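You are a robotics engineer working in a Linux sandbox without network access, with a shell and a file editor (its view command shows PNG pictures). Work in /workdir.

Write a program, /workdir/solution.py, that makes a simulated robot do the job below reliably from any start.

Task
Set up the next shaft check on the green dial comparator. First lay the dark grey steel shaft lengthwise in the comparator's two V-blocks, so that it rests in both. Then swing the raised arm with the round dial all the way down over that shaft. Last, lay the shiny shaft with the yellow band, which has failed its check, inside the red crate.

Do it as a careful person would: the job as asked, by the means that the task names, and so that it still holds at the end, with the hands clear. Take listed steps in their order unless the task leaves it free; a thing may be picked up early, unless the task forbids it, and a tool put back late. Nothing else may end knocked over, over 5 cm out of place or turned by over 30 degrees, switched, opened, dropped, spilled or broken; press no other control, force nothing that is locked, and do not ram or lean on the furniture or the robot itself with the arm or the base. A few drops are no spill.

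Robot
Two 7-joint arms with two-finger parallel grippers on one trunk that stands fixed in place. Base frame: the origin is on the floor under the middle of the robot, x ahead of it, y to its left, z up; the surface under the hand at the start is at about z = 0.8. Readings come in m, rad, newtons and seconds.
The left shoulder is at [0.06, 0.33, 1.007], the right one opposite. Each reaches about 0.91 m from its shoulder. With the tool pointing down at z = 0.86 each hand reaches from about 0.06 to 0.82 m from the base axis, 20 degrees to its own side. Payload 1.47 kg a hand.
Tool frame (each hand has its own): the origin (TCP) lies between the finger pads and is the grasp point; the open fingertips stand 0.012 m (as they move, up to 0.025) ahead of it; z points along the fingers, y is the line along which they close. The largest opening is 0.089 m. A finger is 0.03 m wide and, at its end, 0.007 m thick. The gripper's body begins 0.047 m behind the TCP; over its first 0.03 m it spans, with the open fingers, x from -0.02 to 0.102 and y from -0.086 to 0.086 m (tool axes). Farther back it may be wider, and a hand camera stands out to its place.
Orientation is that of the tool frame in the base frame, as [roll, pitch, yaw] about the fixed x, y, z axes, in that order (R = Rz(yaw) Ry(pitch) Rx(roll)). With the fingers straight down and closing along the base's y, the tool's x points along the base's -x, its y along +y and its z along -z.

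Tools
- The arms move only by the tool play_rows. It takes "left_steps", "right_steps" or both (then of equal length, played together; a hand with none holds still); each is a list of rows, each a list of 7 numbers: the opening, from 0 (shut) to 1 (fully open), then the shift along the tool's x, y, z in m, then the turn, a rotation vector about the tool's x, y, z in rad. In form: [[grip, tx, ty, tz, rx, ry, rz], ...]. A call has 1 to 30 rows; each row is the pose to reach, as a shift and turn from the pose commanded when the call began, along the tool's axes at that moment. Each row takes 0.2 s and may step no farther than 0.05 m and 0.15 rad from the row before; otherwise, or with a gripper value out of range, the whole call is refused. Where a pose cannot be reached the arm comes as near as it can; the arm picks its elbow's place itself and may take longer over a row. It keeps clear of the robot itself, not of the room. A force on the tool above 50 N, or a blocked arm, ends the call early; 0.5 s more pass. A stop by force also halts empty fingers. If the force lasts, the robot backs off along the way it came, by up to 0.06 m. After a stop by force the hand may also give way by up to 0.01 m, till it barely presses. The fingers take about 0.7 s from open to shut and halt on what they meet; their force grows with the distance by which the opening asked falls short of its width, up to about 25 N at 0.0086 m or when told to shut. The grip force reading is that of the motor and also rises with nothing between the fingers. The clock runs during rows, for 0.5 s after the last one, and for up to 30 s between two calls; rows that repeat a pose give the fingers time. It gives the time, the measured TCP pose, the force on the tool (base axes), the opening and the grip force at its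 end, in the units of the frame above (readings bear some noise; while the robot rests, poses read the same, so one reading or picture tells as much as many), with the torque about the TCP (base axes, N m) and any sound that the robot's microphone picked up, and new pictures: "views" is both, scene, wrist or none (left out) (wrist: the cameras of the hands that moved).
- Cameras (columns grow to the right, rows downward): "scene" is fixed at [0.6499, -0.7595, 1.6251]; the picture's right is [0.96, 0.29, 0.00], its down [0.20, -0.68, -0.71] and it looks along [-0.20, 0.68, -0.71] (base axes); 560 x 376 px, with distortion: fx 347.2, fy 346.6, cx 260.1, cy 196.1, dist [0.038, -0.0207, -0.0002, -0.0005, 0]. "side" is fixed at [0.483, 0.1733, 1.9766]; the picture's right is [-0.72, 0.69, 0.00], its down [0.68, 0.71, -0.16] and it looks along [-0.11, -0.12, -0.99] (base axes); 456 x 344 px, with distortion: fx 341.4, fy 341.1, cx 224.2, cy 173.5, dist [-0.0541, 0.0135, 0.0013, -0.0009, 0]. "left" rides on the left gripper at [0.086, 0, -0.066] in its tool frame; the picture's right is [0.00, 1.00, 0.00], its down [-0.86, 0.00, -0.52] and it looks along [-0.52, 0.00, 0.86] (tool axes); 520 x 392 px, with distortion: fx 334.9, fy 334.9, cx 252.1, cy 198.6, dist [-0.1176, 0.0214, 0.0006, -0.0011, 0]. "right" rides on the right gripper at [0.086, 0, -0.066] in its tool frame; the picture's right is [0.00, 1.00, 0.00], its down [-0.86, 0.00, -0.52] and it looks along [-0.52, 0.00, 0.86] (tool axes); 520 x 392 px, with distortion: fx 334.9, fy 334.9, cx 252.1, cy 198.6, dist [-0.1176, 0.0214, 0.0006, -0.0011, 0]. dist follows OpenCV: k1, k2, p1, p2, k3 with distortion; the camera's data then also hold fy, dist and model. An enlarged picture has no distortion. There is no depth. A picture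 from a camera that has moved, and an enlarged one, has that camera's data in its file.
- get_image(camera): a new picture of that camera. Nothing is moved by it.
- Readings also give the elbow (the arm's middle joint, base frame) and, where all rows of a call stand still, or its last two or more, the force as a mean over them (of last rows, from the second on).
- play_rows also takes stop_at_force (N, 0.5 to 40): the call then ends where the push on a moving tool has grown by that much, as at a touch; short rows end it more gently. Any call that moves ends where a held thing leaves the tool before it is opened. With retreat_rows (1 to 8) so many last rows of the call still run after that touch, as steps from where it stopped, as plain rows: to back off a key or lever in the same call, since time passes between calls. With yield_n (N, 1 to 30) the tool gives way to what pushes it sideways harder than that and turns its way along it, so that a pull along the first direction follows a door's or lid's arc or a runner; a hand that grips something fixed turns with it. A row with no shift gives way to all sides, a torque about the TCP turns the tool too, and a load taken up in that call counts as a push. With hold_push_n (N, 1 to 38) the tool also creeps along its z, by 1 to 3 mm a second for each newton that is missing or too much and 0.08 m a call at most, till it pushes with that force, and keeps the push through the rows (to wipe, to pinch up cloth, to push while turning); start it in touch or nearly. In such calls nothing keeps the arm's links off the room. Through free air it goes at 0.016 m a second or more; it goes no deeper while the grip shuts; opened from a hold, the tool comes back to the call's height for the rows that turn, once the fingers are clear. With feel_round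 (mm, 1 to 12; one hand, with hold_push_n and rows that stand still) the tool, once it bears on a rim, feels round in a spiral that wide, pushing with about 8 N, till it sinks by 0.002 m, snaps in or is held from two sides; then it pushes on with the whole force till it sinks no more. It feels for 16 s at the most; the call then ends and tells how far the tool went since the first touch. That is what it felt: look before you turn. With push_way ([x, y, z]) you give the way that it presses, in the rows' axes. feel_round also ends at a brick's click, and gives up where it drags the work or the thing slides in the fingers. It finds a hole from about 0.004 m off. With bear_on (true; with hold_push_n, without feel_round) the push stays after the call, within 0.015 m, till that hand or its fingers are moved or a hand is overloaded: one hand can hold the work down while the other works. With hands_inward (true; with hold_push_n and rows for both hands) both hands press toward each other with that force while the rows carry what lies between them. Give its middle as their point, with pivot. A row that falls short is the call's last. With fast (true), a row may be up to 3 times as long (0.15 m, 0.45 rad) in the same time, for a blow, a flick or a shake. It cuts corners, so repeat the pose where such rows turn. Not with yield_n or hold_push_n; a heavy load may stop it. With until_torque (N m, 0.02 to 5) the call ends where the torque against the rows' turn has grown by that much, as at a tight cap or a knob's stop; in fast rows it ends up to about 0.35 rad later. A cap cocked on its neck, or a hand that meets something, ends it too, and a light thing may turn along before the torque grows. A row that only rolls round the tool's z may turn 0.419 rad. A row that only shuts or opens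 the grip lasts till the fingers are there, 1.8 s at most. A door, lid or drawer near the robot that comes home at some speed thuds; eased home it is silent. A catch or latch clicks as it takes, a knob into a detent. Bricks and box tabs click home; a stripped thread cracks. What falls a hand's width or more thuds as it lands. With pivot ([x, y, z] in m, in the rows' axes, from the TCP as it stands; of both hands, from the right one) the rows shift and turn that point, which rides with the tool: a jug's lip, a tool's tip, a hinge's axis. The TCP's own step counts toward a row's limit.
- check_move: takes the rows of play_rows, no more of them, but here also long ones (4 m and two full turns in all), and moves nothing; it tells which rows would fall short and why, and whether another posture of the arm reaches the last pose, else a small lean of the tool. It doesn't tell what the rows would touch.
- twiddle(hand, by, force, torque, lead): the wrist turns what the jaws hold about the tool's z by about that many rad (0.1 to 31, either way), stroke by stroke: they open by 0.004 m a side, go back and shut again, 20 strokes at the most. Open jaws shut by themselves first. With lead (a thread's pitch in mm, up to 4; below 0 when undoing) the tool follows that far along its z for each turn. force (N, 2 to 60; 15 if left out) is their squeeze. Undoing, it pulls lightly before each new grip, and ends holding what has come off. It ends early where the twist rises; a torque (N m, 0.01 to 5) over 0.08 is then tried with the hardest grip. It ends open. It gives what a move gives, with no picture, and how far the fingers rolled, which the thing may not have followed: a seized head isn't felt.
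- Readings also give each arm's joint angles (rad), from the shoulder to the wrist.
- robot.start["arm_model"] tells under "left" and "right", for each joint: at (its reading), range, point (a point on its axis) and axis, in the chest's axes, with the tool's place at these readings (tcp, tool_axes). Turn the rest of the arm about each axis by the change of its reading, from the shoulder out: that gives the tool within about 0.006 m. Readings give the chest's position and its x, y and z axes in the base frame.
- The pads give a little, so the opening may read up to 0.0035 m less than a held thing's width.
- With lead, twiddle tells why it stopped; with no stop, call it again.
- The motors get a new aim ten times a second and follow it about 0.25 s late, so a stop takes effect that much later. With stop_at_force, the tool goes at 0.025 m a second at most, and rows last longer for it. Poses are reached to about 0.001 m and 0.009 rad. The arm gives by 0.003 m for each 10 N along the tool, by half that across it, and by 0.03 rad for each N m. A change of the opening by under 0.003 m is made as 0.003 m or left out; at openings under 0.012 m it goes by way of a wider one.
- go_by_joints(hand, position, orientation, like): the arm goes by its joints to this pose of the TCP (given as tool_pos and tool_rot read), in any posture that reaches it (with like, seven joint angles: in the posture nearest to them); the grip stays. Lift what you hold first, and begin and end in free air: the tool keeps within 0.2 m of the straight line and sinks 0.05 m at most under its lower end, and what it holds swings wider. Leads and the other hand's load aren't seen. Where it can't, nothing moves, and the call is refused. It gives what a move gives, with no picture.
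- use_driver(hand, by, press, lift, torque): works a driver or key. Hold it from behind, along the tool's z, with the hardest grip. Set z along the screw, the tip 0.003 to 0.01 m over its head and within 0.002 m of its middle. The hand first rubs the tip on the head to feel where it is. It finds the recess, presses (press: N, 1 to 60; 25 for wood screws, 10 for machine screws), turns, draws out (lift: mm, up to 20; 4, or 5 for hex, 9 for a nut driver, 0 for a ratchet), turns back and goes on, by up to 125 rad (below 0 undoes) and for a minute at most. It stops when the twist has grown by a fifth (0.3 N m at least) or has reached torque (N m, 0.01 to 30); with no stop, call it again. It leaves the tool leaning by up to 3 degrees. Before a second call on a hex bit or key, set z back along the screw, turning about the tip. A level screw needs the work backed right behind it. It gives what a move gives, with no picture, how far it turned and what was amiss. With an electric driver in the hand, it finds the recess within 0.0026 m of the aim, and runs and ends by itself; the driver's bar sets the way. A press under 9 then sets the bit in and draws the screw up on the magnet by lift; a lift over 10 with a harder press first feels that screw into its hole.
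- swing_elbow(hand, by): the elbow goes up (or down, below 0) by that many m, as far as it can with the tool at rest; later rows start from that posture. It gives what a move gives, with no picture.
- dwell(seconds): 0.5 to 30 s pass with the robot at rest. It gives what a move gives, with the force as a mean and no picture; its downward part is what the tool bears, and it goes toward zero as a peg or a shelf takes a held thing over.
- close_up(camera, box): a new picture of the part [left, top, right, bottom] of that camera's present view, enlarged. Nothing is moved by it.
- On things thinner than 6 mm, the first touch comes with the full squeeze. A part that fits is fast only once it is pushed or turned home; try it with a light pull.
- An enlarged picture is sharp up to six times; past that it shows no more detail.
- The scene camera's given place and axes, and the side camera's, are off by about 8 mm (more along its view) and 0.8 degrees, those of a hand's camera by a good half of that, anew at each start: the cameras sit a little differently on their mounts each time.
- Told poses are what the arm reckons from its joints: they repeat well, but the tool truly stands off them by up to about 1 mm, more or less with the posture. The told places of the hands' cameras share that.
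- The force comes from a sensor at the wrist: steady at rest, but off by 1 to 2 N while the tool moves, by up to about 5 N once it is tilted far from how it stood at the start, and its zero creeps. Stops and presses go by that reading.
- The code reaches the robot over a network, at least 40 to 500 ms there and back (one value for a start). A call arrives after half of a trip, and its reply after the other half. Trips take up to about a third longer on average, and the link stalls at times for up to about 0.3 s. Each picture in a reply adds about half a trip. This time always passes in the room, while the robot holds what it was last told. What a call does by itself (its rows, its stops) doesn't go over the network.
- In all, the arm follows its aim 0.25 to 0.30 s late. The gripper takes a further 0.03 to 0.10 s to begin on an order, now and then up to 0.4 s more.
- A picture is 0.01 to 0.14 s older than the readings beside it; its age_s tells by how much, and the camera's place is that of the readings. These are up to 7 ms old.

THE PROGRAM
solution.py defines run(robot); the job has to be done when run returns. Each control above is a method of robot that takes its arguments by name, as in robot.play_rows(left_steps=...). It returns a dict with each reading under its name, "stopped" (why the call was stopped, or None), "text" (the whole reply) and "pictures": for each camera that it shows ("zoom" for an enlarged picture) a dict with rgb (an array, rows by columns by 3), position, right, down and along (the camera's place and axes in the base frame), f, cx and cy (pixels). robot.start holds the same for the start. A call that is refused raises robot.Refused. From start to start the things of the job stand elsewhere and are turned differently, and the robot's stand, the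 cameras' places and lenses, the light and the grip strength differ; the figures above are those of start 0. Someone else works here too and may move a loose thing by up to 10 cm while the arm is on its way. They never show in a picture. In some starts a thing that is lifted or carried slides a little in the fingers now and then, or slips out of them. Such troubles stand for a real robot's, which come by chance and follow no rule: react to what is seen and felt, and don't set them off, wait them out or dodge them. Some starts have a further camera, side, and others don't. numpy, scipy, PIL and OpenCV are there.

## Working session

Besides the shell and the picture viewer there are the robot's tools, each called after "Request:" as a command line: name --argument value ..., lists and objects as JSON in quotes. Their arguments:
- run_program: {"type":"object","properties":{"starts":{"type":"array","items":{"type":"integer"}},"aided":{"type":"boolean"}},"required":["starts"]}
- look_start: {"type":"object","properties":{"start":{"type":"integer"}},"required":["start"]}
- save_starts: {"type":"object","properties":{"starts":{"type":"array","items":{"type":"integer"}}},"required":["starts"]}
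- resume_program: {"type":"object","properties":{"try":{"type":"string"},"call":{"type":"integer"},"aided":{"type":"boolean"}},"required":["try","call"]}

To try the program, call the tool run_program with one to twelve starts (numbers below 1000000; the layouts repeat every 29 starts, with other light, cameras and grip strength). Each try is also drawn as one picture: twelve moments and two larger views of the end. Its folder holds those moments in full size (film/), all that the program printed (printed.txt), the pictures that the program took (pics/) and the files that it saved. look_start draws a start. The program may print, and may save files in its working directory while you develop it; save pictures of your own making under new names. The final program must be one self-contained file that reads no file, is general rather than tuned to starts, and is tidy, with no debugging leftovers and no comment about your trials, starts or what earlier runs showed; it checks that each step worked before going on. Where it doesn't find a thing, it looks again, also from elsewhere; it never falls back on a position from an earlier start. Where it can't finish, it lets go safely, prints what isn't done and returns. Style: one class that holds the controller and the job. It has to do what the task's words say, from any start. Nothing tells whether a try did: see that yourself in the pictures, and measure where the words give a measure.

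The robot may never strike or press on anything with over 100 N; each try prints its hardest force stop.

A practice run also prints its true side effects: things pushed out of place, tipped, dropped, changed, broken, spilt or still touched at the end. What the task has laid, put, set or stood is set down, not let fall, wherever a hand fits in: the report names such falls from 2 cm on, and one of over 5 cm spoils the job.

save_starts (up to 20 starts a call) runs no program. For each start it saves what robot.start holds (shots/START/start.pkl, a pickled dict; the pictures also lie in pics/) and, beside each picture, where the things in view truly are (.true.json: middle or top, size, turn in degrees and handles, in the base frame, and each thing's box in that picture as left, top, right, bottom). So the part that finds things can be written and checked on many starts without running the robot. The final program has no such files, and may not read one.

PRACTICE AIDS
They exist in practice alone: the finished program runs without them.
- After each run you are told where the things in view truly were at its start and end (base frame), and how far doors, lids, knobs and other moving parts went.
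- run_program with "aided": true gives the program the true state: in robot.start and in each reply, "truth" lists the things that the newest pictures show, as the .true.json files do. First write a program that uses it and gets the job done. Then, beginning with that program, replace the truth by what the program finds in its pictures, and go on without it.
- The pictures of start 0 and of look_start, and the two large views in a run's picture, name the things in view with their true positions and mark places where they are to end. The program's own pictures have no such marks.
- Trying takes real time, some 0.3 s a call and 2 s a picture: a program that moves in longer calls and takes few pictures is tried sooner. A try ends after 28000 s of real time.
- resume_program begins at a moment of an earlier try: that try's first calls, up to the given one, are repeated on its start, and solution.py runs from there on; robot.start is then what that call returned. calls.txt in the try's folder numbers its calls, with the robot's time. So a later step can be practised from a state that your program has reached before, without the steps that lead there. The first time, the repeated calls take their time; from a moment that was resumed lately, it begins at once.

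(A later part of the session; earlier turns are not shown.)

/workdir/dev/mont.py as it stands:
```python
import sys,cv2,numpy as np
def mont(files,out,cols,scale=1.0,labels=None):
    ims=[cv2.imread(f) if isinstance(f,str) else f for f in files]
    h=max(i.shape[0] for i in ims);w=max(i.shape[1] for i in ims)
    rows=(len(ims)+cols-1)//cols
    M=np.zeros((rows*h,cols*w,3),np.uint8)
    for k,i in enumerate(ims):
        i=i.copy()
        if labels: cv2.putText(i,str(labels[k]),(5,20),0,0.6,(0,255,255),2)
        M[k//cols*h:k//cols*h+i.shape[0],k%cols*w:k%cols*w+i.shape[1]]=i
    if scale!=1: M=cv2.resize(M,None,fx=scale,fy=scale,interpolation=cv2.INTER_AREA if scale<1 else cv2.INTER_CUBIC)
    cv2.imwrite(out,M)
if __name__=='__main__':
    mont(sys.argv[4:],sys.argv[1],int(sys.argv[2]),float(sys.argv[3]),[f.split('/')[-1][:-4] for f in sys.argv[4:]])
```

View /workdir/dev/m_scene.png

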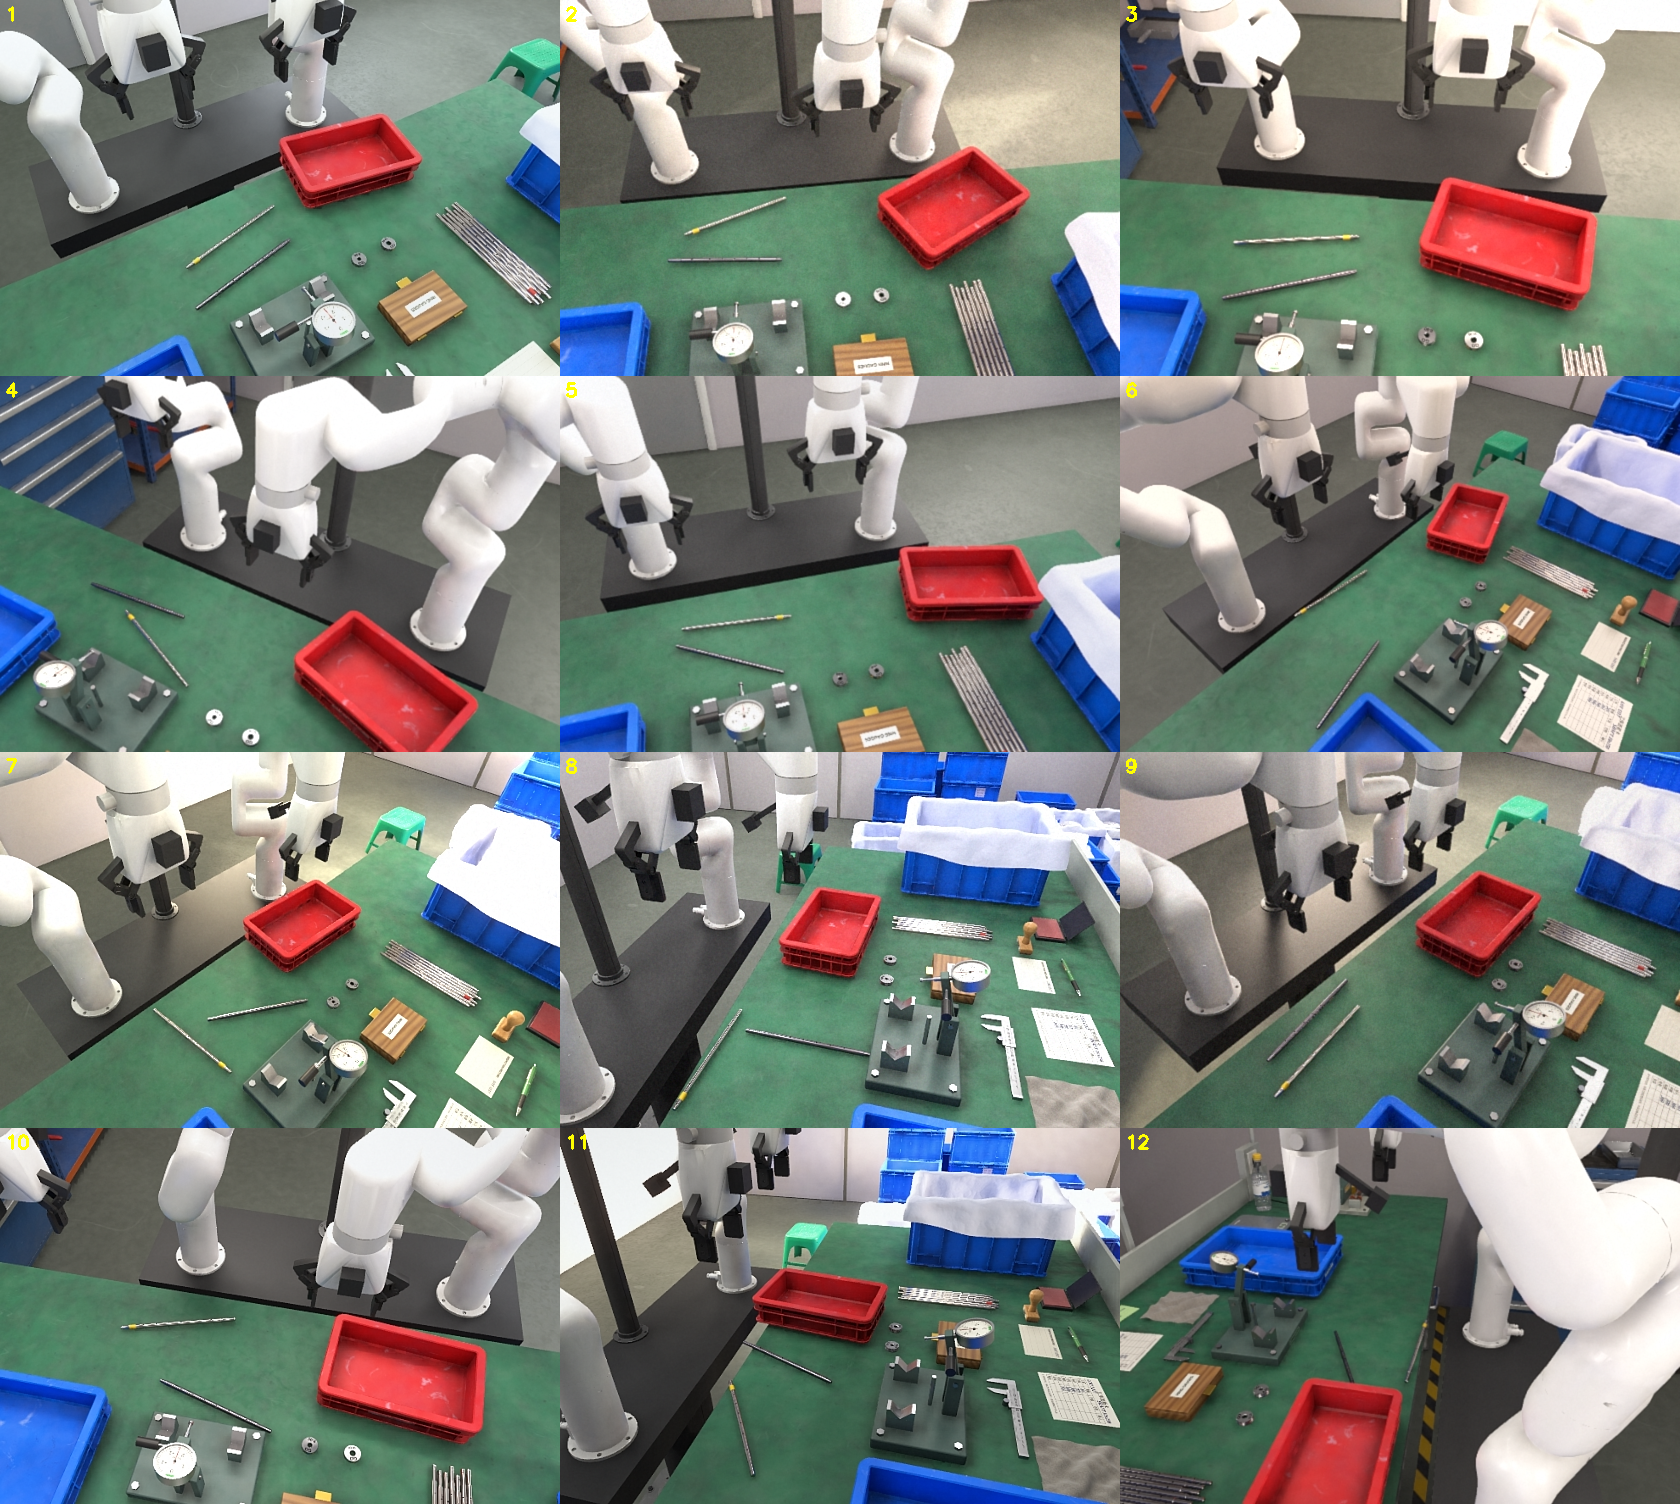

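View /workdir/dev/m_right.png

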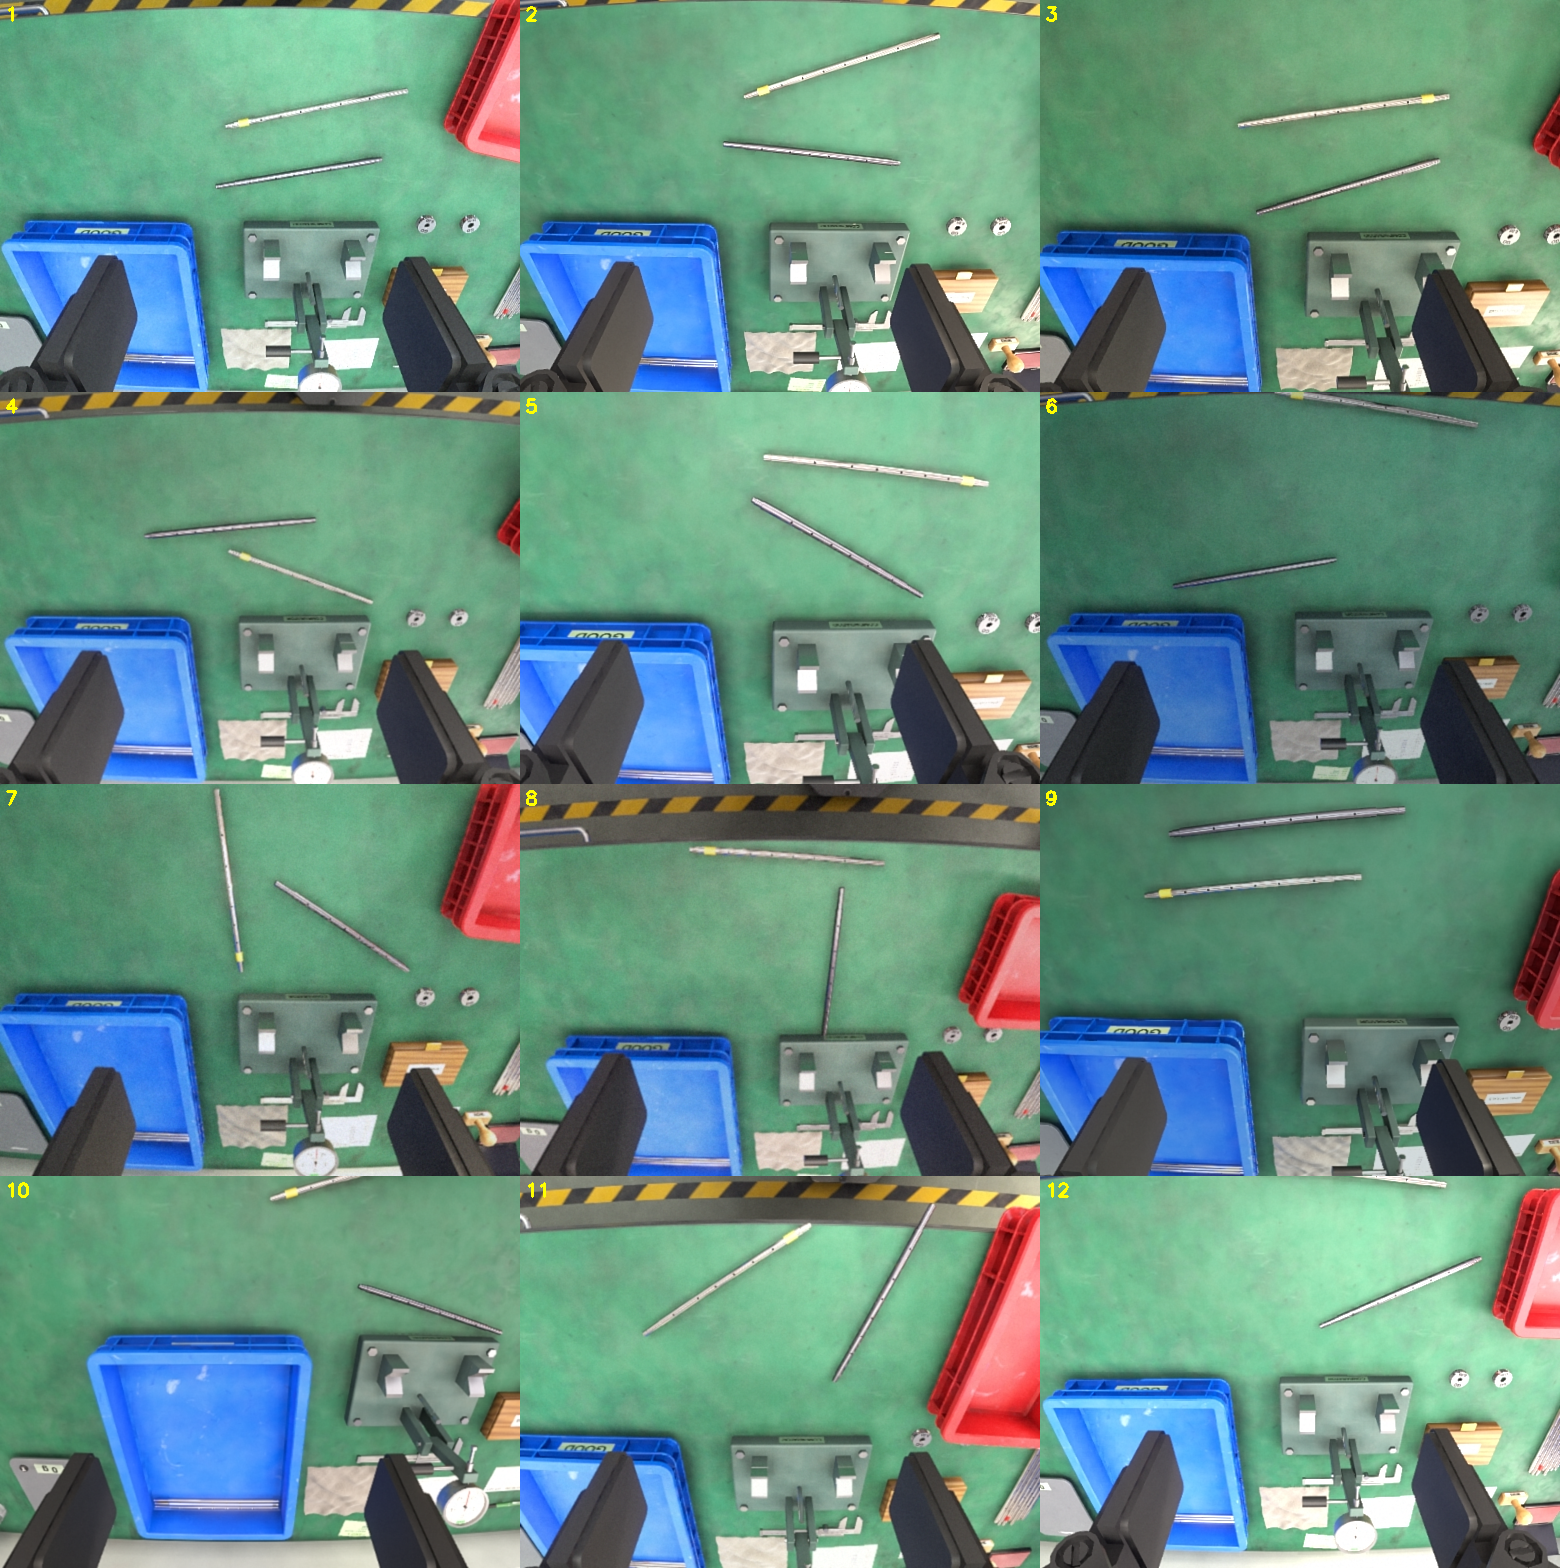

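```bash
cd /workdir; cat > dev/base.py <<'E'
import numpy as np, pickle, cv2
from scipy.spatial.transform import Rotation as Rot

def down(psi):
    c, s = np.cos(psi), np.sin(psi)
    return np.array([[-c, -s, 0], [-s, c, 0], [0, 0, -1.0]])
def rv(v): return Rot.from_rotvec(v).as_matrix()
D = np.radians
class B:
    def __init__(s, robot):
        s.r = robot; s.last = robot.start; s.grip = {'left': 1.0, 'right': 1.0}; s.n = 0
        s.state = dict(robot.start)
    def upd(s, rep):
        s.last = rep; s.state.update(rep); return rep
    def pose(s, h):
        return np.array(s.state[h + '_tool_pos']), Rot.from_euler('xyz', s.state[h + '_tool_rot']).as_matrix()
    def move(s, h, p, R=None, grip=None, step=0.04, turn=0.13, **kw):
        if grip is not None: s.grip[h] = grip
        while True:
            p0, R0 = s.pose(h)
            if R is None: R = R0
            d = R0.T @ (np.array(p) - p0); w = Rot.from_matrix(R0.T @ R).as_rotvec()
            n = max(1, int(np.ceil(max(np.linalg.norm(d) / step, np.linalg.norm(w) / turn))))
            rows = [[s.grip[h], *(d * k / n), *(w * k / n)] for k in range(1, min(n, 30) + 1)]
            rep = s.upd(s.r.play_rows(**{h + '_steps': [[float(x) for x in r] for r in rows]}, **kw))
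            if rep['stopped']: print('STOP', rep['stopped'])
            if n <= 30 or rep['stopped']: break
        p1, R1 = s.pose(h)
        print(h, 'at', p1, 'err', np.round(p1 - p, 4), np.round(Rot.from_matrix(R1 @ R.T).as_rotvec(), 3), 'q', s.state[h + '_joint angles'], 'F', s.state[h + '_wrist_force'], 'w', s.state[h+'_grip_width'], 't', s.state['clock'])
        return rep
    def save(s, name, pic, h=None):
        d = dict(pic); d['state'] = {k: v for k, v in s.state.items() if k not in ('pictures',)}
        pickle.dump(d, open(name + '.pkl', 'wb'))
    def shot(s, cam, name):
        rep = s.r.get_image(camera=cam); s.save(name, rep['pictures'][cam]); return rep
    def zoom(s, cam, box, name):
        rep = s.r.close_up(camera=cam, box=[int(b) for b in box]); s.save(name, rep['pictures']['zoom']); return rep
def proj(pic, P):
    P = np.atleast_2d(P) - pic['position']
    x = P @ pic['right'] / (P @ pic['along']); y = P @ pic['down'] / (P @ pic['along'])
    k1, k2, p1, p2, k3 = pic.get('dist', np.zeros(5))
    r = x * x + y * y; g = 1 + k1 * r + k2 * r * r + k3 * r ** 3
    return np.c_[pic['f'] * (x * g + 2 * p1 * x * y + p2 * (r + 2 * x * x)) + pic['cx'], pic.get('fy', pic['f']) * (y * g + p1 * (r + 2 * y * y) + 2 * p2 * x * y) + pic['cy']]
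E
cat > dev/e1.py <<'E'
def run(robot):
    b = B(robot)
    T = {t['name']: t for t in robot.start['truth']} if isinstance(robot.start['truth'], list) else robot.start['truth']
    print(T)
    V = np.array(T['V-blocks of the comparator']['top'])
    h = 'right'
    b.move('left', [0.35, 0.3, 1.17])
    def look(name, tgt, psi, dist, tilt=0):
        R = down(psi) @ rv([0, tilt, 0])
        al = R @ np.array([-0.36, 0, 0.933])
        p = tgt - al * dist - R @ np.array([0.086, 0, -0.066])
        b.move(h, p, R)
        rep = b.shot(h, name)
        u = proj(rep['pictures'][h], tgt)[0]
        rep = b.zoom(h, [u[0] - 130, max(0, u[1] - 98), u[0] + 130, max(0, u[1] - 98) + 196], name + 'z')
        return rep
    C = V + [0.035, 0, 0.02]
    rep = look('a', C, 0, 0.36, -0.3)
    print(rep['text'], {k: v for k, v in rep['pictures']['zoom'].items() if k != 'rgb'}, rep['pictures']['zoom']['rgb'].shape, list(rep))
    look('b', C, 0, 0.36, 0.25)
    look('c', C, D(-90), 0.36, -0.1)
    b.move(h, [0.5, -0.2, 1.17], down(D(-180)))
    look('d', C, D(-270), 0.36, 0.0)
    look('e', C+[0,0,0.04], D(-270), 0.33, -0.6)
    for cam in ['scene', 'side']:
        rep = b.shot(cam, cam)
        u = proj(rep['pictures'][cam], C + [0, 0, 0.03])[0]
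        b.zoom(cam, [u[0] - 75, u[1] - 60, u[0] + 75, u[1] + 60], cam + 'z')
    h = 'left'
    K = np.array(T['red reject crate']['top'])
    look('k1', K, 0, 0.45, 0.2)
    look('k2', K, D(90), 0.45, 0.0)
    look('k3', K, D(180), 0.45, 0.0)
    for g in [0.75, 0.5, 0.35, 0.25, 0.11, 0]:
        b.move(h, b.pose(h)[0], grip=g); b.shot(h, 'g%d' % (g * 100))
    print(b.last['text'])
E
cat dev/base.py dev/e1.py > solution.py
```

```text
(no output)
```

Request:
run_program --starts '[0]' --aided true

```text
start 0: the program ran to its end; ended at 40 s after 42 calls; force stops 0; side effects: none; picture: runs/004_start0/film.png
truly, at the start (base frame, m): dark steel shaft middle [0.384, 0.0, 0.805], turned -150.0 degrees; V-blocks of the comparator top [0.625, -0.18, 0.852], turned -90.0 degrees; dial arm middle [0.716, -0.184, 0.976], turned to 75.0 degrees (shut 0.0, open 100.0); yellow-marked steel shaft middle [0.346, -0.392, 0.805], turned 108.0 degrees; red reject crate top [0.389, 0.395, 0.814], turned -175.0 degrees; dial plunger middle [0.663, -0.18, 0.975], slid to -0.0 (shut 0.0, open 0.008)
truly, at the end (base frame, m): dark steel shaft middle [0.384, 0.0, 0.805], turned -150.0 degrees; V-blocks of the comparator top [0.625, -0.18, 0.852], turned -90.0 degrees; dial arm middle [0.716, -0.184, 0.976], turned to 75.0 degrees (shut 0.0, open 100.0); yellow-marked steel shaft middle [0.346, -0.392, 0.805], turned 108.0 degrees; red reject crate top [0.389, 0.395, 0.814], turned -175.0 degrees; dial needle middle [0.715, -0.18, 1.001], turned to -0.1 degrees (shut 0.0, open 576.0); dial plunger middle [0.663, -0.18, 0.975], slid to -0.0 (shut 0.0, open 0.008); crate for good shafts middle [0.78, -0.52, 0.837], turned -90.0 degrees; reject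 crate middle [0.389, 0.395, 0.837], turned -175.0 degrees; vernier caliper middle [0.815, -0.148, 0.804], turned -90.0 degrees; cotton rag middle [0.929, -0.266, 0.804], its own corners [[0.855, -0.195, 0.801], [0.857, -0.341, 0.801], [0.999, -0.334, 0.806], [0.999, -0.191, 0.802]], 87% lying open; sliding jaw of the caliper middle [0.825, -0.104, 0.805], slid to 0.02 (shut 0.0, open 0.13); steel shaft middle [0.934, -0.52, 0.819], turned -90.0 degrees; steel shaft middle [0.945, -0.52, 0.819], turned -90.0 degrees; crate liner middle [0.78, 0.6, 0.95]; steel shaft middle [0.955, -0.52, 0.819], turned -90.0 degrees
truly, parts that move: dial arm turns from 0 (shut) to 100 (open) degrees: 75 at the start, 75 to 75 on the way, 75 at the end; dial plunger slides from 0 (shut) to 8 (open) mm: -0 at the start, -0 to -0 on the way, -0 at the end; lid of the gauge case turns from 0 (shut) to 105 (open) degrees: -0 at the start, -0 to -0 on the way, -0 at the end; sliding jaw of the caliper slides from 0 (shut) to 130 (open) mm: 20 at the start, 20 to 20 on the way, 20 at the end; dial needle turns from 0 (shut) to 576 (open) degrees: -0.1 at the start, -0.1 to -0.1 on the way, -0.1 at the end
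 w 0.0889 t 17.6
right at [ 0.6595 -0.3432  1.093 ] err [-0.0005  0.0005 -0.0001] [ 0.002 -0.     0.003] q [0.115, 0.661, -0.728, 0.958, 0.986, 1.895, 1.222] F [0.4, 0.8, -0.8] w 0.0889 t 20.1
left at [0.3845 0.3957 1.1762] err [-0.0003  0.0007  0.0003] [-0.004 -0.003  0.002] q [0.829, -0.382, -0.738, 1.66, -0.239, 1.962, -3.058] F [-0.2, 0.2, -0.2] w 0.0889 t 23.4
left at [0.3891 0.319  1.1672] err [ 0.0001  0.     -0.0006] [ 0.003  0.002 -0.005] q [0.471, -0.466, -0.297, 1.88, -0.136, 1.71, -1.391] F [-0.2, 0.4, -0.1] w 0.0889 t 27.3
left at [0.4651 0.3956 1.1687] err [0.0001 0.0006 0.0009] [0.004 0.002 0.005] q [0.166, -0.182, -0.279, 1.646, -0.054, 1.67, -0.11] F [0.0, -0.2, 0.3] w 0.0889 t 31.2
left at [0.4652 0.3952 1.1679] err [ 0.0001 -0.0004 -0.0008] [ 0.001 -0.001 -0.003] q [0.168, -0.182, -0.278, 1.648, -0.054, 1.67, -0.11] F [-0.2, 0.2, -0.3] w 0.0669 t 32.9
left at [0.4652 0.3952 1.1679] err [0. 0. 0.] [0. 0. 0.] q [0.168, -0.182, -0.278, 1.648, -0.054, 1.67, -0.11] F [0.0, 0.3, -0.1] w 0.0448 t 34.4
left at [0.4652 0.3952 1.1679] err [0. 0. 0.] [-0.     0.002 -0.   ] q [0.168, -0.182, -0.278, 1.648, -0.054, 1.67, -0.11] F [0.0, 0.1, -0.1] w 0.0308 t 35.9
left at [0.4652 0.3952 1.1679] err [0. 0. 0.] [0. 0. 0.] q [0.168, -0.182, -0.278, 1.648, -0.054, 1.67, -0.11] F [-0.1, 0.2, -0.1] w 0.022 t 37.2
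left at [0.4652 0.3952 1.1679] err [0. 0. 0.] [ 0.    -0.002  0.   ] q [0.168, -0.182, -0.278, 1.648, -0.054, 1.67, -0.11] F [-0.1, 0.3, 0.3] w 0.0099 t 38.7
left at [0.4652 0.3952 1.1679] err [0. 0. 0.] [0. 0. 0.] q [0.168, -0.182, -0.278, 1.648, -0.054, 1.67, -0.11] F [0.0, 0.2, -0.1] w 0.0 t 40.0
clock: 40.0
left_tool_pos: [0.4652, 0.3952, 1.1679]
left_tool_rot: [-3.137, 0.001, 0.002]
left_wrist_force: [0.0, 0.2, -0.1]
left_mean force: [-0.01, 0.3, -0.16]
left_moment: [-0.03, 0.01, 0.0]
left_grip_width: 0.0
left_gripper_force: 20.4
left_joint angles: [0.168, -0.182, -0.278, 1.648, -0.054, 1.67, -0.11]
left_elbow: [0.059, 0.3448, 1.3039]
right_tool_pos: [0.6597, -0.3433, 1.0933]
right_tool_rot: [-3.14, 0.602, -1.566]
right_wrist_force: [0.2, 1.2, -0.8]
right_mean force: [0.23, 1.04, -0.74]
right_moment: [-0.08, 0.03, 0.01]
right_grip_width: 0.0889
right_gripper_force: 0.1
right_joint angles: [0.113, 0.663, -0.726, 0.955, 0.986, 1.895, 1.222]
right_elbow: [0.2741, -0.3409, 1.2139]
left joints allow a turn about the tool's z of: [2.967, -3.142]
chest position: [-0.0001, 0.0001, 1.0071]
chest axes: [[1.0, 0.0, 0.0], [0.0, 1.0, 0.0], [0.0, 0.0, 1.0]]
```

```bash
cd /workdir/runs/004_start0; ls . pics; head -c 5000 printed.txt | tail -c 3900; cat calls.txt | cut -c1-150 | head -8
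```

```text
.:
a.pkl
az.pkl
b.pkl
bz.pkl
c.pkl
calls.txt
cz.pkl
d.pkl
dz.pkl
e.pkl
ez.pkl
film
film.png
g0.pkl
g11.pkl
g25.pkl
g35.pkl
g50.pkl
g75.pkl
k1.pkl
k1z.pkl
k2.pkl
k2z.pkl
k3.pkl
k3z.pkl
pics
printed.txt
scene.pkl
scenez.pkl
side.pkl
sidez.pkl
solution.py

pics:
000_left.json
000_left.png
000_right.json
000_right.png
000_scene.json
000_scene.png
000_side.json
000_side.png
003_right.json
003_right.png
004_zoom.json
004_zoom.png
007_right.json
007_right.png
008_zoom.json
008_zoom.png
010_right.json
010_right.png
011_zoom.json
011_zoom.png
015_right.json
015_right.png
016_zoom.json
016_zoom.png
019_right.json
019_right.png
020_zoom.json
020_zoom.png
021_scene.json
021_scene.png
022_zoom.json
022_zoom.png
023_side.json
023_side.png
024_zoom.json
024_zoom.png
026_left.json
026_left.png
027_zoom.json
027_zoom.png
030_left.json
030_left.png
031_zoom.json
031_zoom.png
033_left.json
033_left.png
034_zoom.json
034_zoom.png
037_left.json
037_left.png
039_left.json
039_left.png
041_left.json
041_left.png
043_left.json
043_left.png
046_left.json
046_left.png
048_left.json
048_left.png
6] err [ 0.0004  0.0001 -0.0004] [-0.004 -0.     0.   ] q [0.543, -0.586, -0.269, 1.957, -0.147, 1.751, -2.852] F [0.0, -0.4, -0.2] w 0.0889 t 2.1
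right at [ 0.5386 -0.1792  1.1177] err [0.     0.0008 0.0008] [-0.002  0.002 -0.001] q [1.604, -0.339, -1.056, 1.834, -0.473, 1.241, -2.505] F [-0.7, 0.3, -0.4] w 0.0889 t 4.2
1.91 times; it has an f, cx and cy of its own {'position': array([ 0.4364, -0.1785,  1.1552]), 'right': array([ 0.0015,  1.    , -0.0021]), 'down': array([6.647e-01, 4.000e-04, 7.470e-01]), 'along': array([ 0.747 , -0.0025, -0.6647]), 'f': 639.6, 'cx': 261.7, 'cy': 316.2, 'age_s': 0.047} (392, 520, 3) ['stopped', 'text', '1.91 times; it has an f, cx and cy of its own', 'truth', 'pictures']
right at [ 0.6304 -0.1795  1.1336] err [-0.0541  0.0005 -0.0107] [ 0.002 -0.203  0.005] q [0.476, 0.731, -0.682, 0.562, 0.475, 1.977, -3.033] F [-0.1, 0.8, 0.0] w 0.0889 t 6.6
right at [ 0.6371 -0.1621  1.133 ] err [-0.0229 -0.0524 -0.0032] [0.083 0.08  1.145] q [0.424, 0.81, -0.609, 0.393, 0.457, 2.011, -2.541] F [0.0, 0.2, -0.4] w 0.0889 t 8.7
right at [ 0.5002 -0.2     1.1698] err [ 0.0002  0.     -0.0002] [ 0.004 -0.004  0.   ] q [1.166, -0.01, -0.873, 1.463, -0.005, 1.682, 0.291] F [0.1, 0.2, -0.5] w 0.0889 t 14.2
right at [ 0.6486 -0.2227  1.1428] err [-0.0114  0.0009  0.0009] [-0.004  0.001  0.107] q [0.384, 0.812, -0.878, 0.421, 0.667, 2.028, 1.489] F [0.2, 0.1, -0.2] w 0.0889 t 17.6
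right at [ 0.6595 -0.3432  1.093 ] err [-0.0005  0.0005 -0.0001] [ 0.002 -0.     0.003] q [0.115, 0.661, -0.728, 0.958, 0.986, 1.895, 1.222] F [0.4, 0.8, -0.8] w 0.0889 t 20.1
left at [0.3845 0.3957 1.1762] err [-0.0003  0.0007  0.0003] [-0.004 -0.003  0.002] q [0.829, -0.382, -0.738, 1.66, -0.239, 1.962, -3.058] F [-0.2, 0.2, -0.2] w 0.0889 t 23.4
left at [0.3891 0.319  1.1672] err [ 0.0001  0.     -0.0006] [ 0.003  0.002 -0.005] q [0.471, -0.466, -0.297, 1.88, -0.136, 1.71, -1.391] F [-0.2, 0.4, -0.1] w 0.0889 t 27.3
left at [0.4651 0.3956 1.1687] err [0.0001 0.0006 0.0009] [0.004 0.002 0.005] q [0.166, -0.182, -0.279, 1.646, -0.054, 1.67, -0.11] F [0.0, -0.2, 0.3] w 0.0889 t 31.2
left at [0.4652 0.3952 1.1679] err [ 0.0001 -0.0004 -0.0008] [ 0.001 -0.001 -0.003] q [0.168, -0.182, -0.278, 1.648, -0.054, 1.67, -0.11] F [-0.2, 0.2, -0.3] w 0.0669 t 32.9
left at [0.4652 0.3952 1.1679] err [0. 0. 0.] [0. 0. 0.] q [0.168, -0.182, -0.278, 1.648, -0.054, 1.67, -0.11] F [0.0, 0.3, -0.1] w 0.0448 t 34.4
left at [0.4652 0.3952 1.1679] err [0. 0. 0.] [-0.     0.002 -0.   ] q [0.168, -0.182, -0.278, 1.648, -0.054, 1.67, -0.11] F [0.0, 0.1, -0.1] w 0.0308 t 35.9
left at [0.4652 0.3952 1.1679] err [0. 0. 0.] [0. 0. 0.] q [0.168, -0.182, -0.278, 1.648, -0.054, 1.67, -0.11] F [-0.1, 0.2, -0.1] w 0.022 t 37.2
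left at [0.4652 0.3952 1.1679] err [0. 0. 0.] [ 0.    -0.002  0.   ] q [0.168, -0.182, -0.278, 1.648, -0.054, 1.67, -0.11] F [-0.1, 0.3, 0.3] w 0.0099 t 38.7
left at [0.4652 0.3952 1.1679] err [0. 0. 0.] [0. 0. 0.] q [0.168, -0.182, -0.278, 1.648, -0.054, 1.67, -0.11] F [0.0, 0.2, -0.1] w 0.0 t 40.0
clock: 40.0
left_tool_pos: [0.4652, 0.3952, 1.1679]
left_tool_rot: [-3.137, 0.001, 0.002]
left_wrist_force: [0.0, 0.2, -0.1]
left_mean force: [-0.01, 0.3, -0.16]
left_moment: [-0.03, 0.01, 0.0]
left_grip_width: 0.0
left_gripper_force: 20.4
left_joint angles: [0.168, -0.182, -0.278, 1.648, -0.054, 1.67, -0.11]
left_elbow: [0.059, 0.3448, 1.3039]
right_tool_pos: [0.6597, -0.3433, 1.0933]
right_tool_rot: [-3.14, 0.602, -1.566]
right_wrist_force: [0.2, 1.2, -0.8]
right_mean force: [0.23, 1.04, -0.74]
right_moment: [-0.08, 0.03, 0.01]
right_grip_width: 0.0889
right_gripper_force: 0.1
right_joint angles: [0.113, 0.663, -0.726, 0.955, 0.986, 1.895, 1.222]
right_elbow: [0.2741, -0.3409, 1.2139]
left joints allow a turn about the tool's z of: [2.967, -3.142]
chest position: [-0.0001, 0.0001, 1.0071]
chest axes: [[1.0, 0.0, 0.0], [0.0, 1.0, 0.0], [0.0, 0.0, 1.0]]
1 2.1 s play_rows
2 4.2 s play_rows
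3 4.3 s get_image
4 4.6 s close_up
5 6.6 s play_rows
6 6.8 s get_image
7 7.1 s close_up
8 8.7 s play_rows
```

```bash
cd /workdir; P=runs/004_start0/pics; python3 dev/mont.py dev/o.png 3 1.2 $P/004_zoom.png $P/008_zoom.png $P/016_zoom.png $P/020_zoom.png $P/021_scene.png $P/022_zoom.png $P/030_left.png $P/041_left.png $P/046_left.png
```

```text
(no output)
```

View /workdir/dev/o.png

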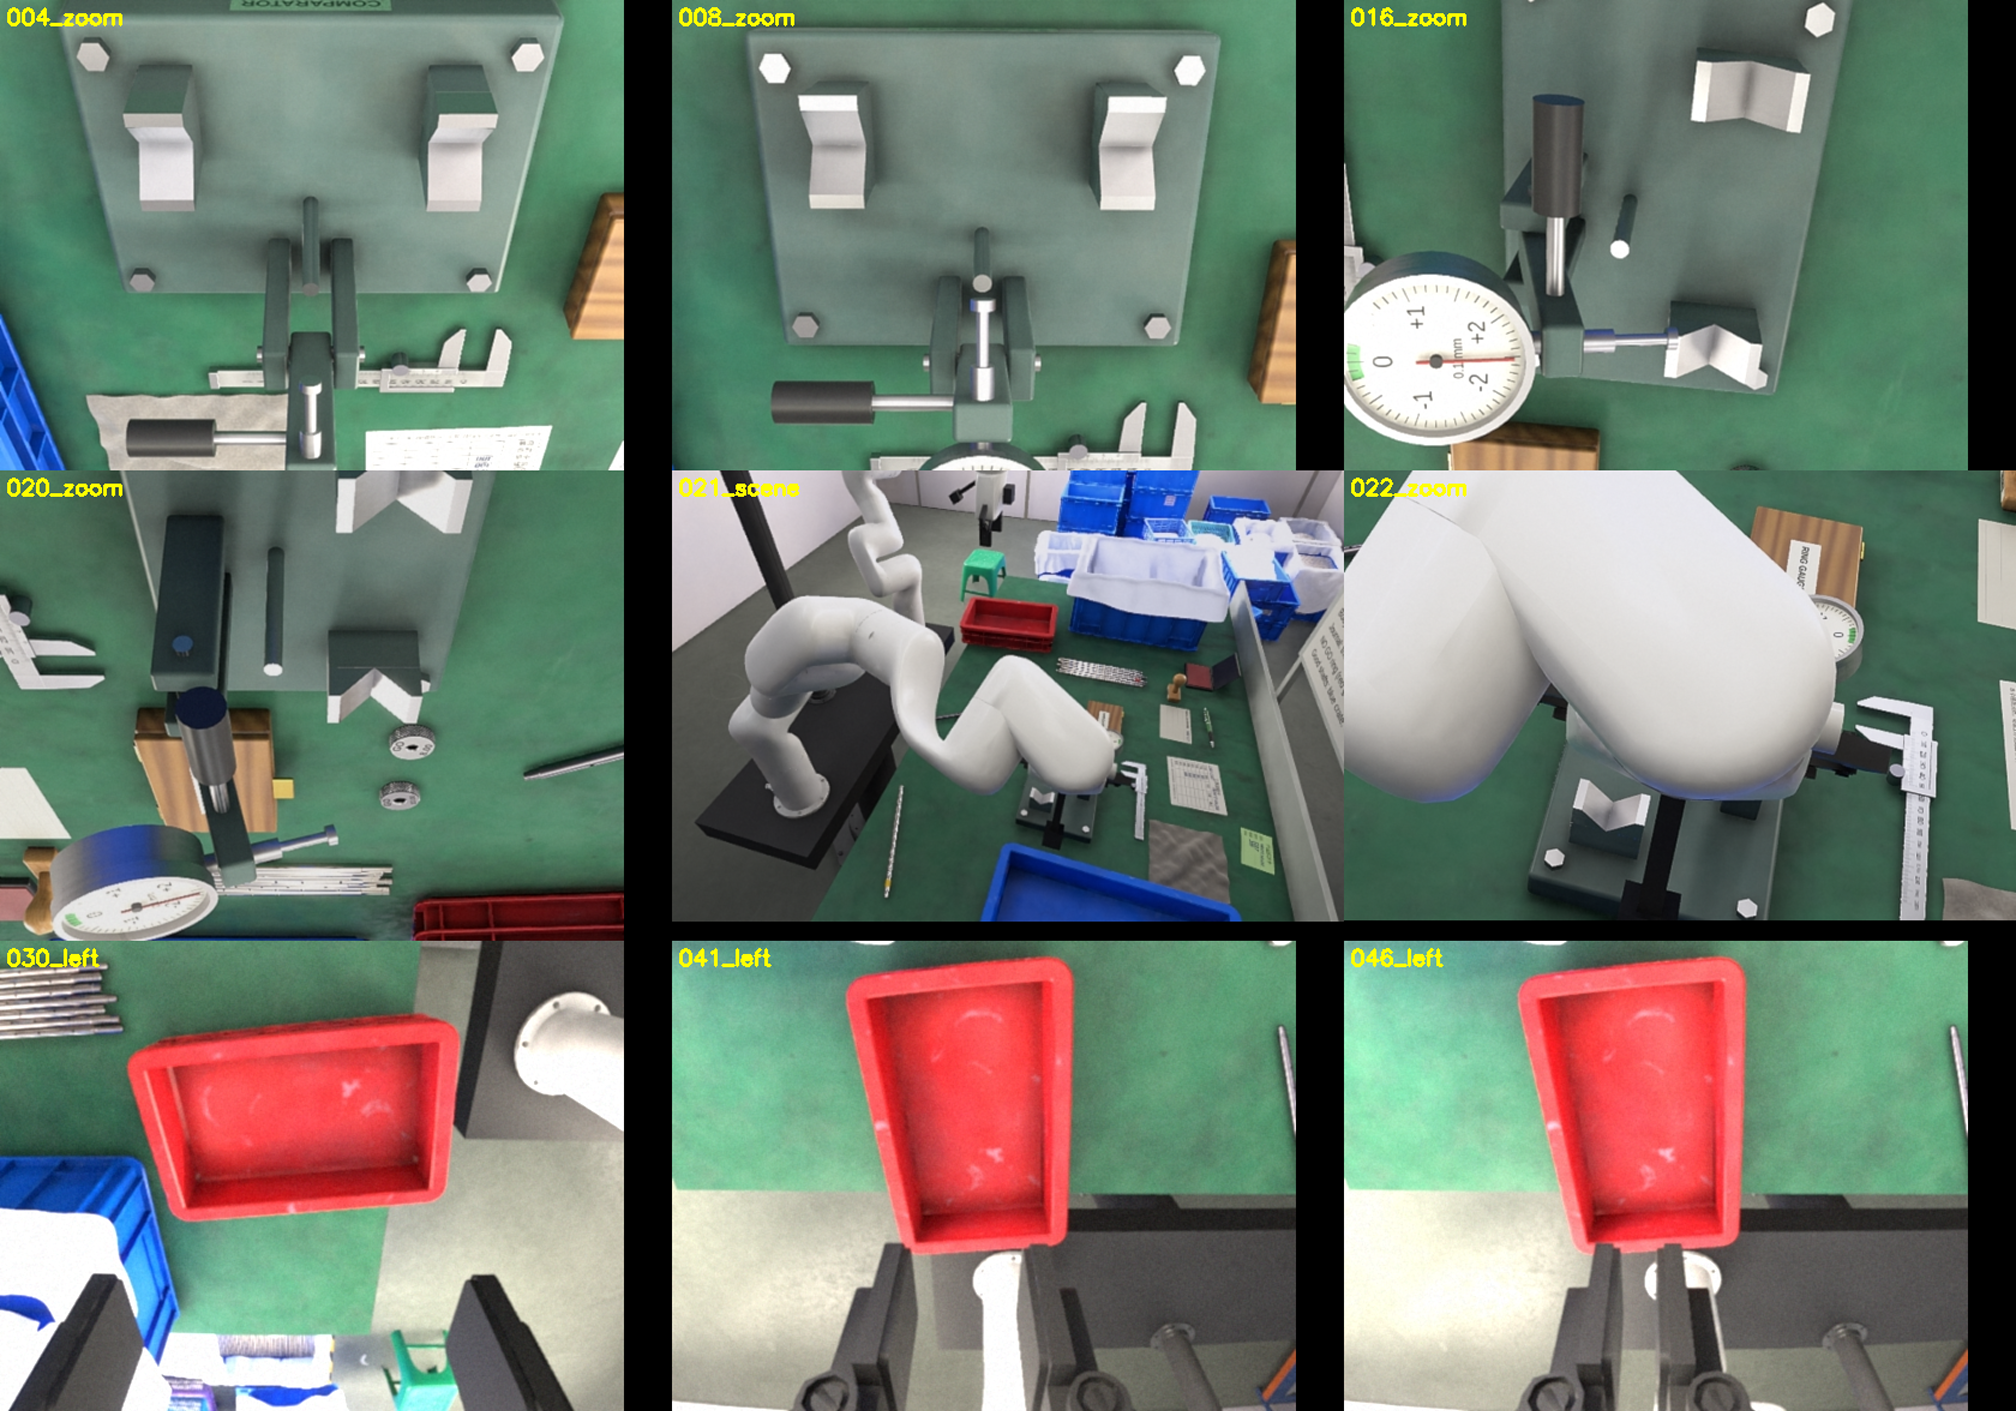

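```bash
cd /workdir/dev; cat > tri.py <<'E'
from base import *
from scipy.optimize import least_squares
L=lambda n:pickle.load(open(f'../runs/004_start0/{n}.pkl','rb'))
O={'az':((0,0),dict(b1=(93,55),b2=(528,57),b3=(142,281),b4=(479,281),a1=(124,114),a2=(183,114),a3=(141,211),a4=(194,211),c1=(437,114),c2=(497,114),c3=(427,211),c4=(480,211),post=(311,289),h1=(129,440),h2=(215,440),pl=(310,388),p3=(124,292),p4=(498,292),ai=(126,127),af=(139,200))),
'bz':((672,0),dict(b1=(774,69),b2=(1190,71),b3=(805,326),b4=(1157,327),a1=(798,96),a2=(857,96),a3=(810,208),a4=(864,208),c1=(1108,97),c2=(1167,97),c3=(1100,209),c4=(1154,209),post=(982,282),h1=(774,402),h2=(874,402),pl=(982,300),p1=(747,31),p2=(1220,33),p3=(787,344),p4=(1178,345),ai=(800,110),af=(809,194),av=(811,146))),
'dz':((1344,0),dict(b1=(1820,20),a1=(1809,73),a2=(1801,133),a3=(1697,61),a4=(1691,121),post=(1619,248),h1=(1559,101),h2=(1556,210),pl=(1677,340),dial=(1436,361),p2=(1775,393),av=(1752,63))),
'ez':((0,470.4),dict(c3=(329,692),c4=(327,722),c1=(421,692),c2=(417,722),a4=(337,532),a2=(459,533),post=(273,669),h1=(202,708),pl=(336,833),dial=(137,907)))}
P={n:L(n) for n in O}
names=sorted({k for o in O.values() for k in o[1]})
def adj(p,c):
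    q=dict(p);M=np.c_[p['right'],p['down'],p['along']]
    q['position']=p['position']+M@c[:3];M=M@rv(c[3:]);q['right'],q['down'],q['along']=M.T;return q
V=np.array([.625,-.18,.8])
def res(x):
    r=[x[:3]/0.004*.5,x[3:6]/0.008*.5];X=x[6:].reshape(-1,3)
    for n,(off,o) in O.items():
        q=adj(P[n],x[:6])
        for k,u in o.items(): r.append(proj(q,V+X[names.index(k)])[0]-((np.array(u)-off)/1.2))
    return np.concatenate(r)
s=least_squares(res,np.zeros(6+3*len(names)),loss='soft_l1')
print(s.x[:6].round(4),np.abs(s.fun).mean())
for k,X in zip(names,s.x[6:].reshape(-1,3)): print(k,(X*1000).round(1))
E
python3 tri.py
```

```text
[0.0001 0.0031 0.0059 0.0003 0.0045 0.0014] 0.3747385214251707
a1 [-22.5 -74.7  68.2]
a2 [-22.7 -50.5  68.9]
a3 [ 24.  -74.7  69.3]
a4 [ 23.9 -51.   69.4]
af [ 17.6 -74.5  69.9]
ai [-17.1 -74.4  69. ]
av [  0.3 -74.5  55.6]
b1 [-29.  -92.3  31.8]
b2 [-28.1  94.2  31. ]
b3 [ 98.9 -92.8  30.4]
b4 [99.3 93.7 30. ]
c1 [-21.9  52.2  66.9]
c2 [-22.7  76.1  68.6]
c3 [24.8 52.8 67.1]
c4 [24.6 76.5 68.3]
dial [ 97.3   0.9 200.7]
h1 [ 66.3 -72.8 164.8]
h2 [ 66.6 -38.  164.3]
p1 [ -40.  -116.8  -19.4]
p2 [-43.  108.1  21.3]
p3 [ 112.6 -105.8   23.9]
p4 [112.9 107.8  23.9]
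pl [ 23.8   0.6 172.1]
post [49.6  0.7 92.5]
```

```bash
cd /workdir/dev; cat > tri2.py <<'E'
from base import *
from mont import mont
L=lambda n:pickle.load(open(f'../runs/004_start0/{n}.pkl','rb'))
ims=[]
for n in ['k3','k2']:
    p=L(n); im=p['rgb'][:,:,::-1]
    im=(255*(im/255.)**0.6).astype(np.uint8)
    im=cv2.resize(im,None,fx=3,fy=3,interpolation=cv2.INTER_CUBIC)
    for sy in (-1,1):
        for P in [(.015,.0445,.012),(-.015,.0445,.012),(.015,.0515,.012),(.015,.0445,-.02),(-.015,.0445,-.01)]:
            st=p['state']; 
            M=np.c_[p['right'],p['down'],p['along']]
            a=np.radians(31.2)
            Mt=np.array([[0,1,0],[-np.cos(a),0,-np.sin(a)],[-np.sin(a),0,np.cos(a)]]).T
            X=p['position']+M@Mt.T@(np.array(P)*[1,sy,1]-[.086,0,-.066])
            u=proj(p,X)[0]*3+1
            cv2.circle(im,tuple(int(x) for x in u),3,(0,0,255),-1)
    ims.append(im[720:])
mont(ims,'o.png',1)
for n in ['k1','k2','k3','a','b','d','e','g0']:
    p=L(n);h='left' if n[0] in 'kg' else 'right'
    st=p['state'];R=Rot.from_euler('xyz',st[h+'_tool_rot']).as_matrix()
    print(n,(R.T@(p['position']-st[h+'_tool_pos'])).round(4),(R.T@p['along']).round(4),(R.T@p['right']).round(4))
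for s in range(8):
    st=pickle.load(open(f'../shots/{s}/start.pkl','rb'))
    for h in ['left','right']:
        p=st['pictures'][h];R=Rot.from_euler('xyz',st[h+'_tool_rot']).as_matrix()
        print(s,(R.T@(p['position']-st[h+'_tool_pos'])).round(4),(R.T@p['along']).round(4),p['f'],p['cx'],p['cy'],p['rgb'].shape,p['dist'][:2])
E
python3 tri2.py
```

```text
k1 [ 0.0871 -0.0004 -0.0675] [-5.166e-01 -2.000e-04  8.562e-01] [-5.e-04  1.e+00 -1.e-04]
k2 [ 0.087   0.0002 -0.0681] [-5.17e-01  6.00e-04  8.56e-01] [1.9e-03 1.0e+00 4.0e-04]
k3 [ 0.0861  0.0009 -0.0669] [-0.5172 -0.0012  0.8559] [-2.6e-03  1.0e+00 -1.0e-04]
a [ 0.0866  0.0006 -0.0659] [-0.5185 -0.0013  0.855 ] [-5.0e-04  1.0e+00  1.2e-03]
b [ 0.0869  0.0007 -0.0661] [-0.5184 -0.0024  0.8552] [-0.002   1.      0.0016]
d [ 0.0853  0.0003 -0.0661] [-5.173e-01  2.000e-04  8.557e-01] [5.e-04 1.e+00 1.e-04]
e [ 0.0854  0.0001 -0.0662] [-0.5163 -0.      0.8563] [0.0019 1.     0.0013]
g0 [ 0.0859  0.0006 -0.0675] [-5.178e-01  3.000e-04  8.555e-01] [-0.001  1.    -0.001]
0 [ 0.0868 -0.0005 -0.0675] [-0.518  -0.0021  0.8554] 334.9 252.1 198.6 (392, 520, 3) [-0.1176  0.0214]
0 [ 0.0869  0.0009 -0.0663] [-5.176e-01 -6.000e-04  8.556e-01] 334.9 252.1 198.6 (392, 520, 3) [-0.1176  0.0214]
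1 [ 0.0871  0.     -0.0672] [-0.5163  0.0015  0.8564] 334.9 252.1 198.6 (392, 520, 3) [-0.1176  0.0214]
1 [ 0.0865  0.0004 -0.0661] [-5.165e-01  2.000e-04  8.563e-01] 334.9 252.1 198.6 (392, 520, 3) [-0.1176  0.0214]
2 [ 0.0863  0.0005 -0.0673] [-5.159e-01 -4.000e-04  8.567e-01] 334.9 252.1 198.6 (392, 520, 3) [-0.1176  0.0214]
2 [ 0.0858 -0.0003 -0.066 ] [-5.160e-01 -1.000e-04  8.566e-01] 334.9 252.1 198.6 (392, 520, 3) [-0.1176  0.0214]
3 [ 0.0869 -0.0004 -0.067 ] [-0.5179  0.0013  0.8554] 334.9 252.1 198.6 (392, 520, 3) [-0.1176  0.0214]
3 [ 0.0866  0.0008 -0.066 ] [-5.180e-01  6.000e-04  8.554e-01] 334.9 252.1 198.6 (392, 520, 3) [-0.1176  0.0214]
4 [ 0.0859 -0.0003 -0.0674] [-5.166e-01 -6.000e-04  8.563e-01] 334.9 252.1 198.6 (392, 520, 3) [-0.1176  0.0214]
4 [ 0.087  -0.0005 -0.0661] [-5.157e-01 -3.000e-04  8.568e-01] 334.9 252.1 198.6 (392, 520, 3) [-0.1176  0.0214]
5 [ 0.0866 -0.0001 -0.067 ] [-0.5179 -0.0014  0.8555] 334.9 252.1 198.6 (392, 520, 3) [-0.1176  0.0214]
5 [ 0.0871  0.0007 -0.0659] [-5.172e-01 -8.000e-04  8.558e-01] 334.9 252.1 198.6 (392, 520, 3) [-0.1176  0.0214]
6 [ 0.0867 -0.0008 -0.0673] [-5.173e-01  8.000e-04  8.558e-01] 334.9 252.1 198.6 (392, 520, 3) [-0.1176  0.0214]
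6 [ 0.087   0.0006 -0.066 ] [-0.5177 -0.0016  0.8555] 334.9 252.1 198.6 (392, 520, 3) [-0.1176  0.0214]
7 [ 0.0858  0.0004 -0.0677] [-0.5159 -0.0012  0.8567] 334.9 252.1 198.6 (392, 520, 3) [-0.1176  0.0214]
7 [ 0.086  -0.0008 -0.0659] [-0.5163 -0.0014  0.8565] 334.9 252.1 198.6 (392, 520, 3) [-0.1176  0.0214]
```

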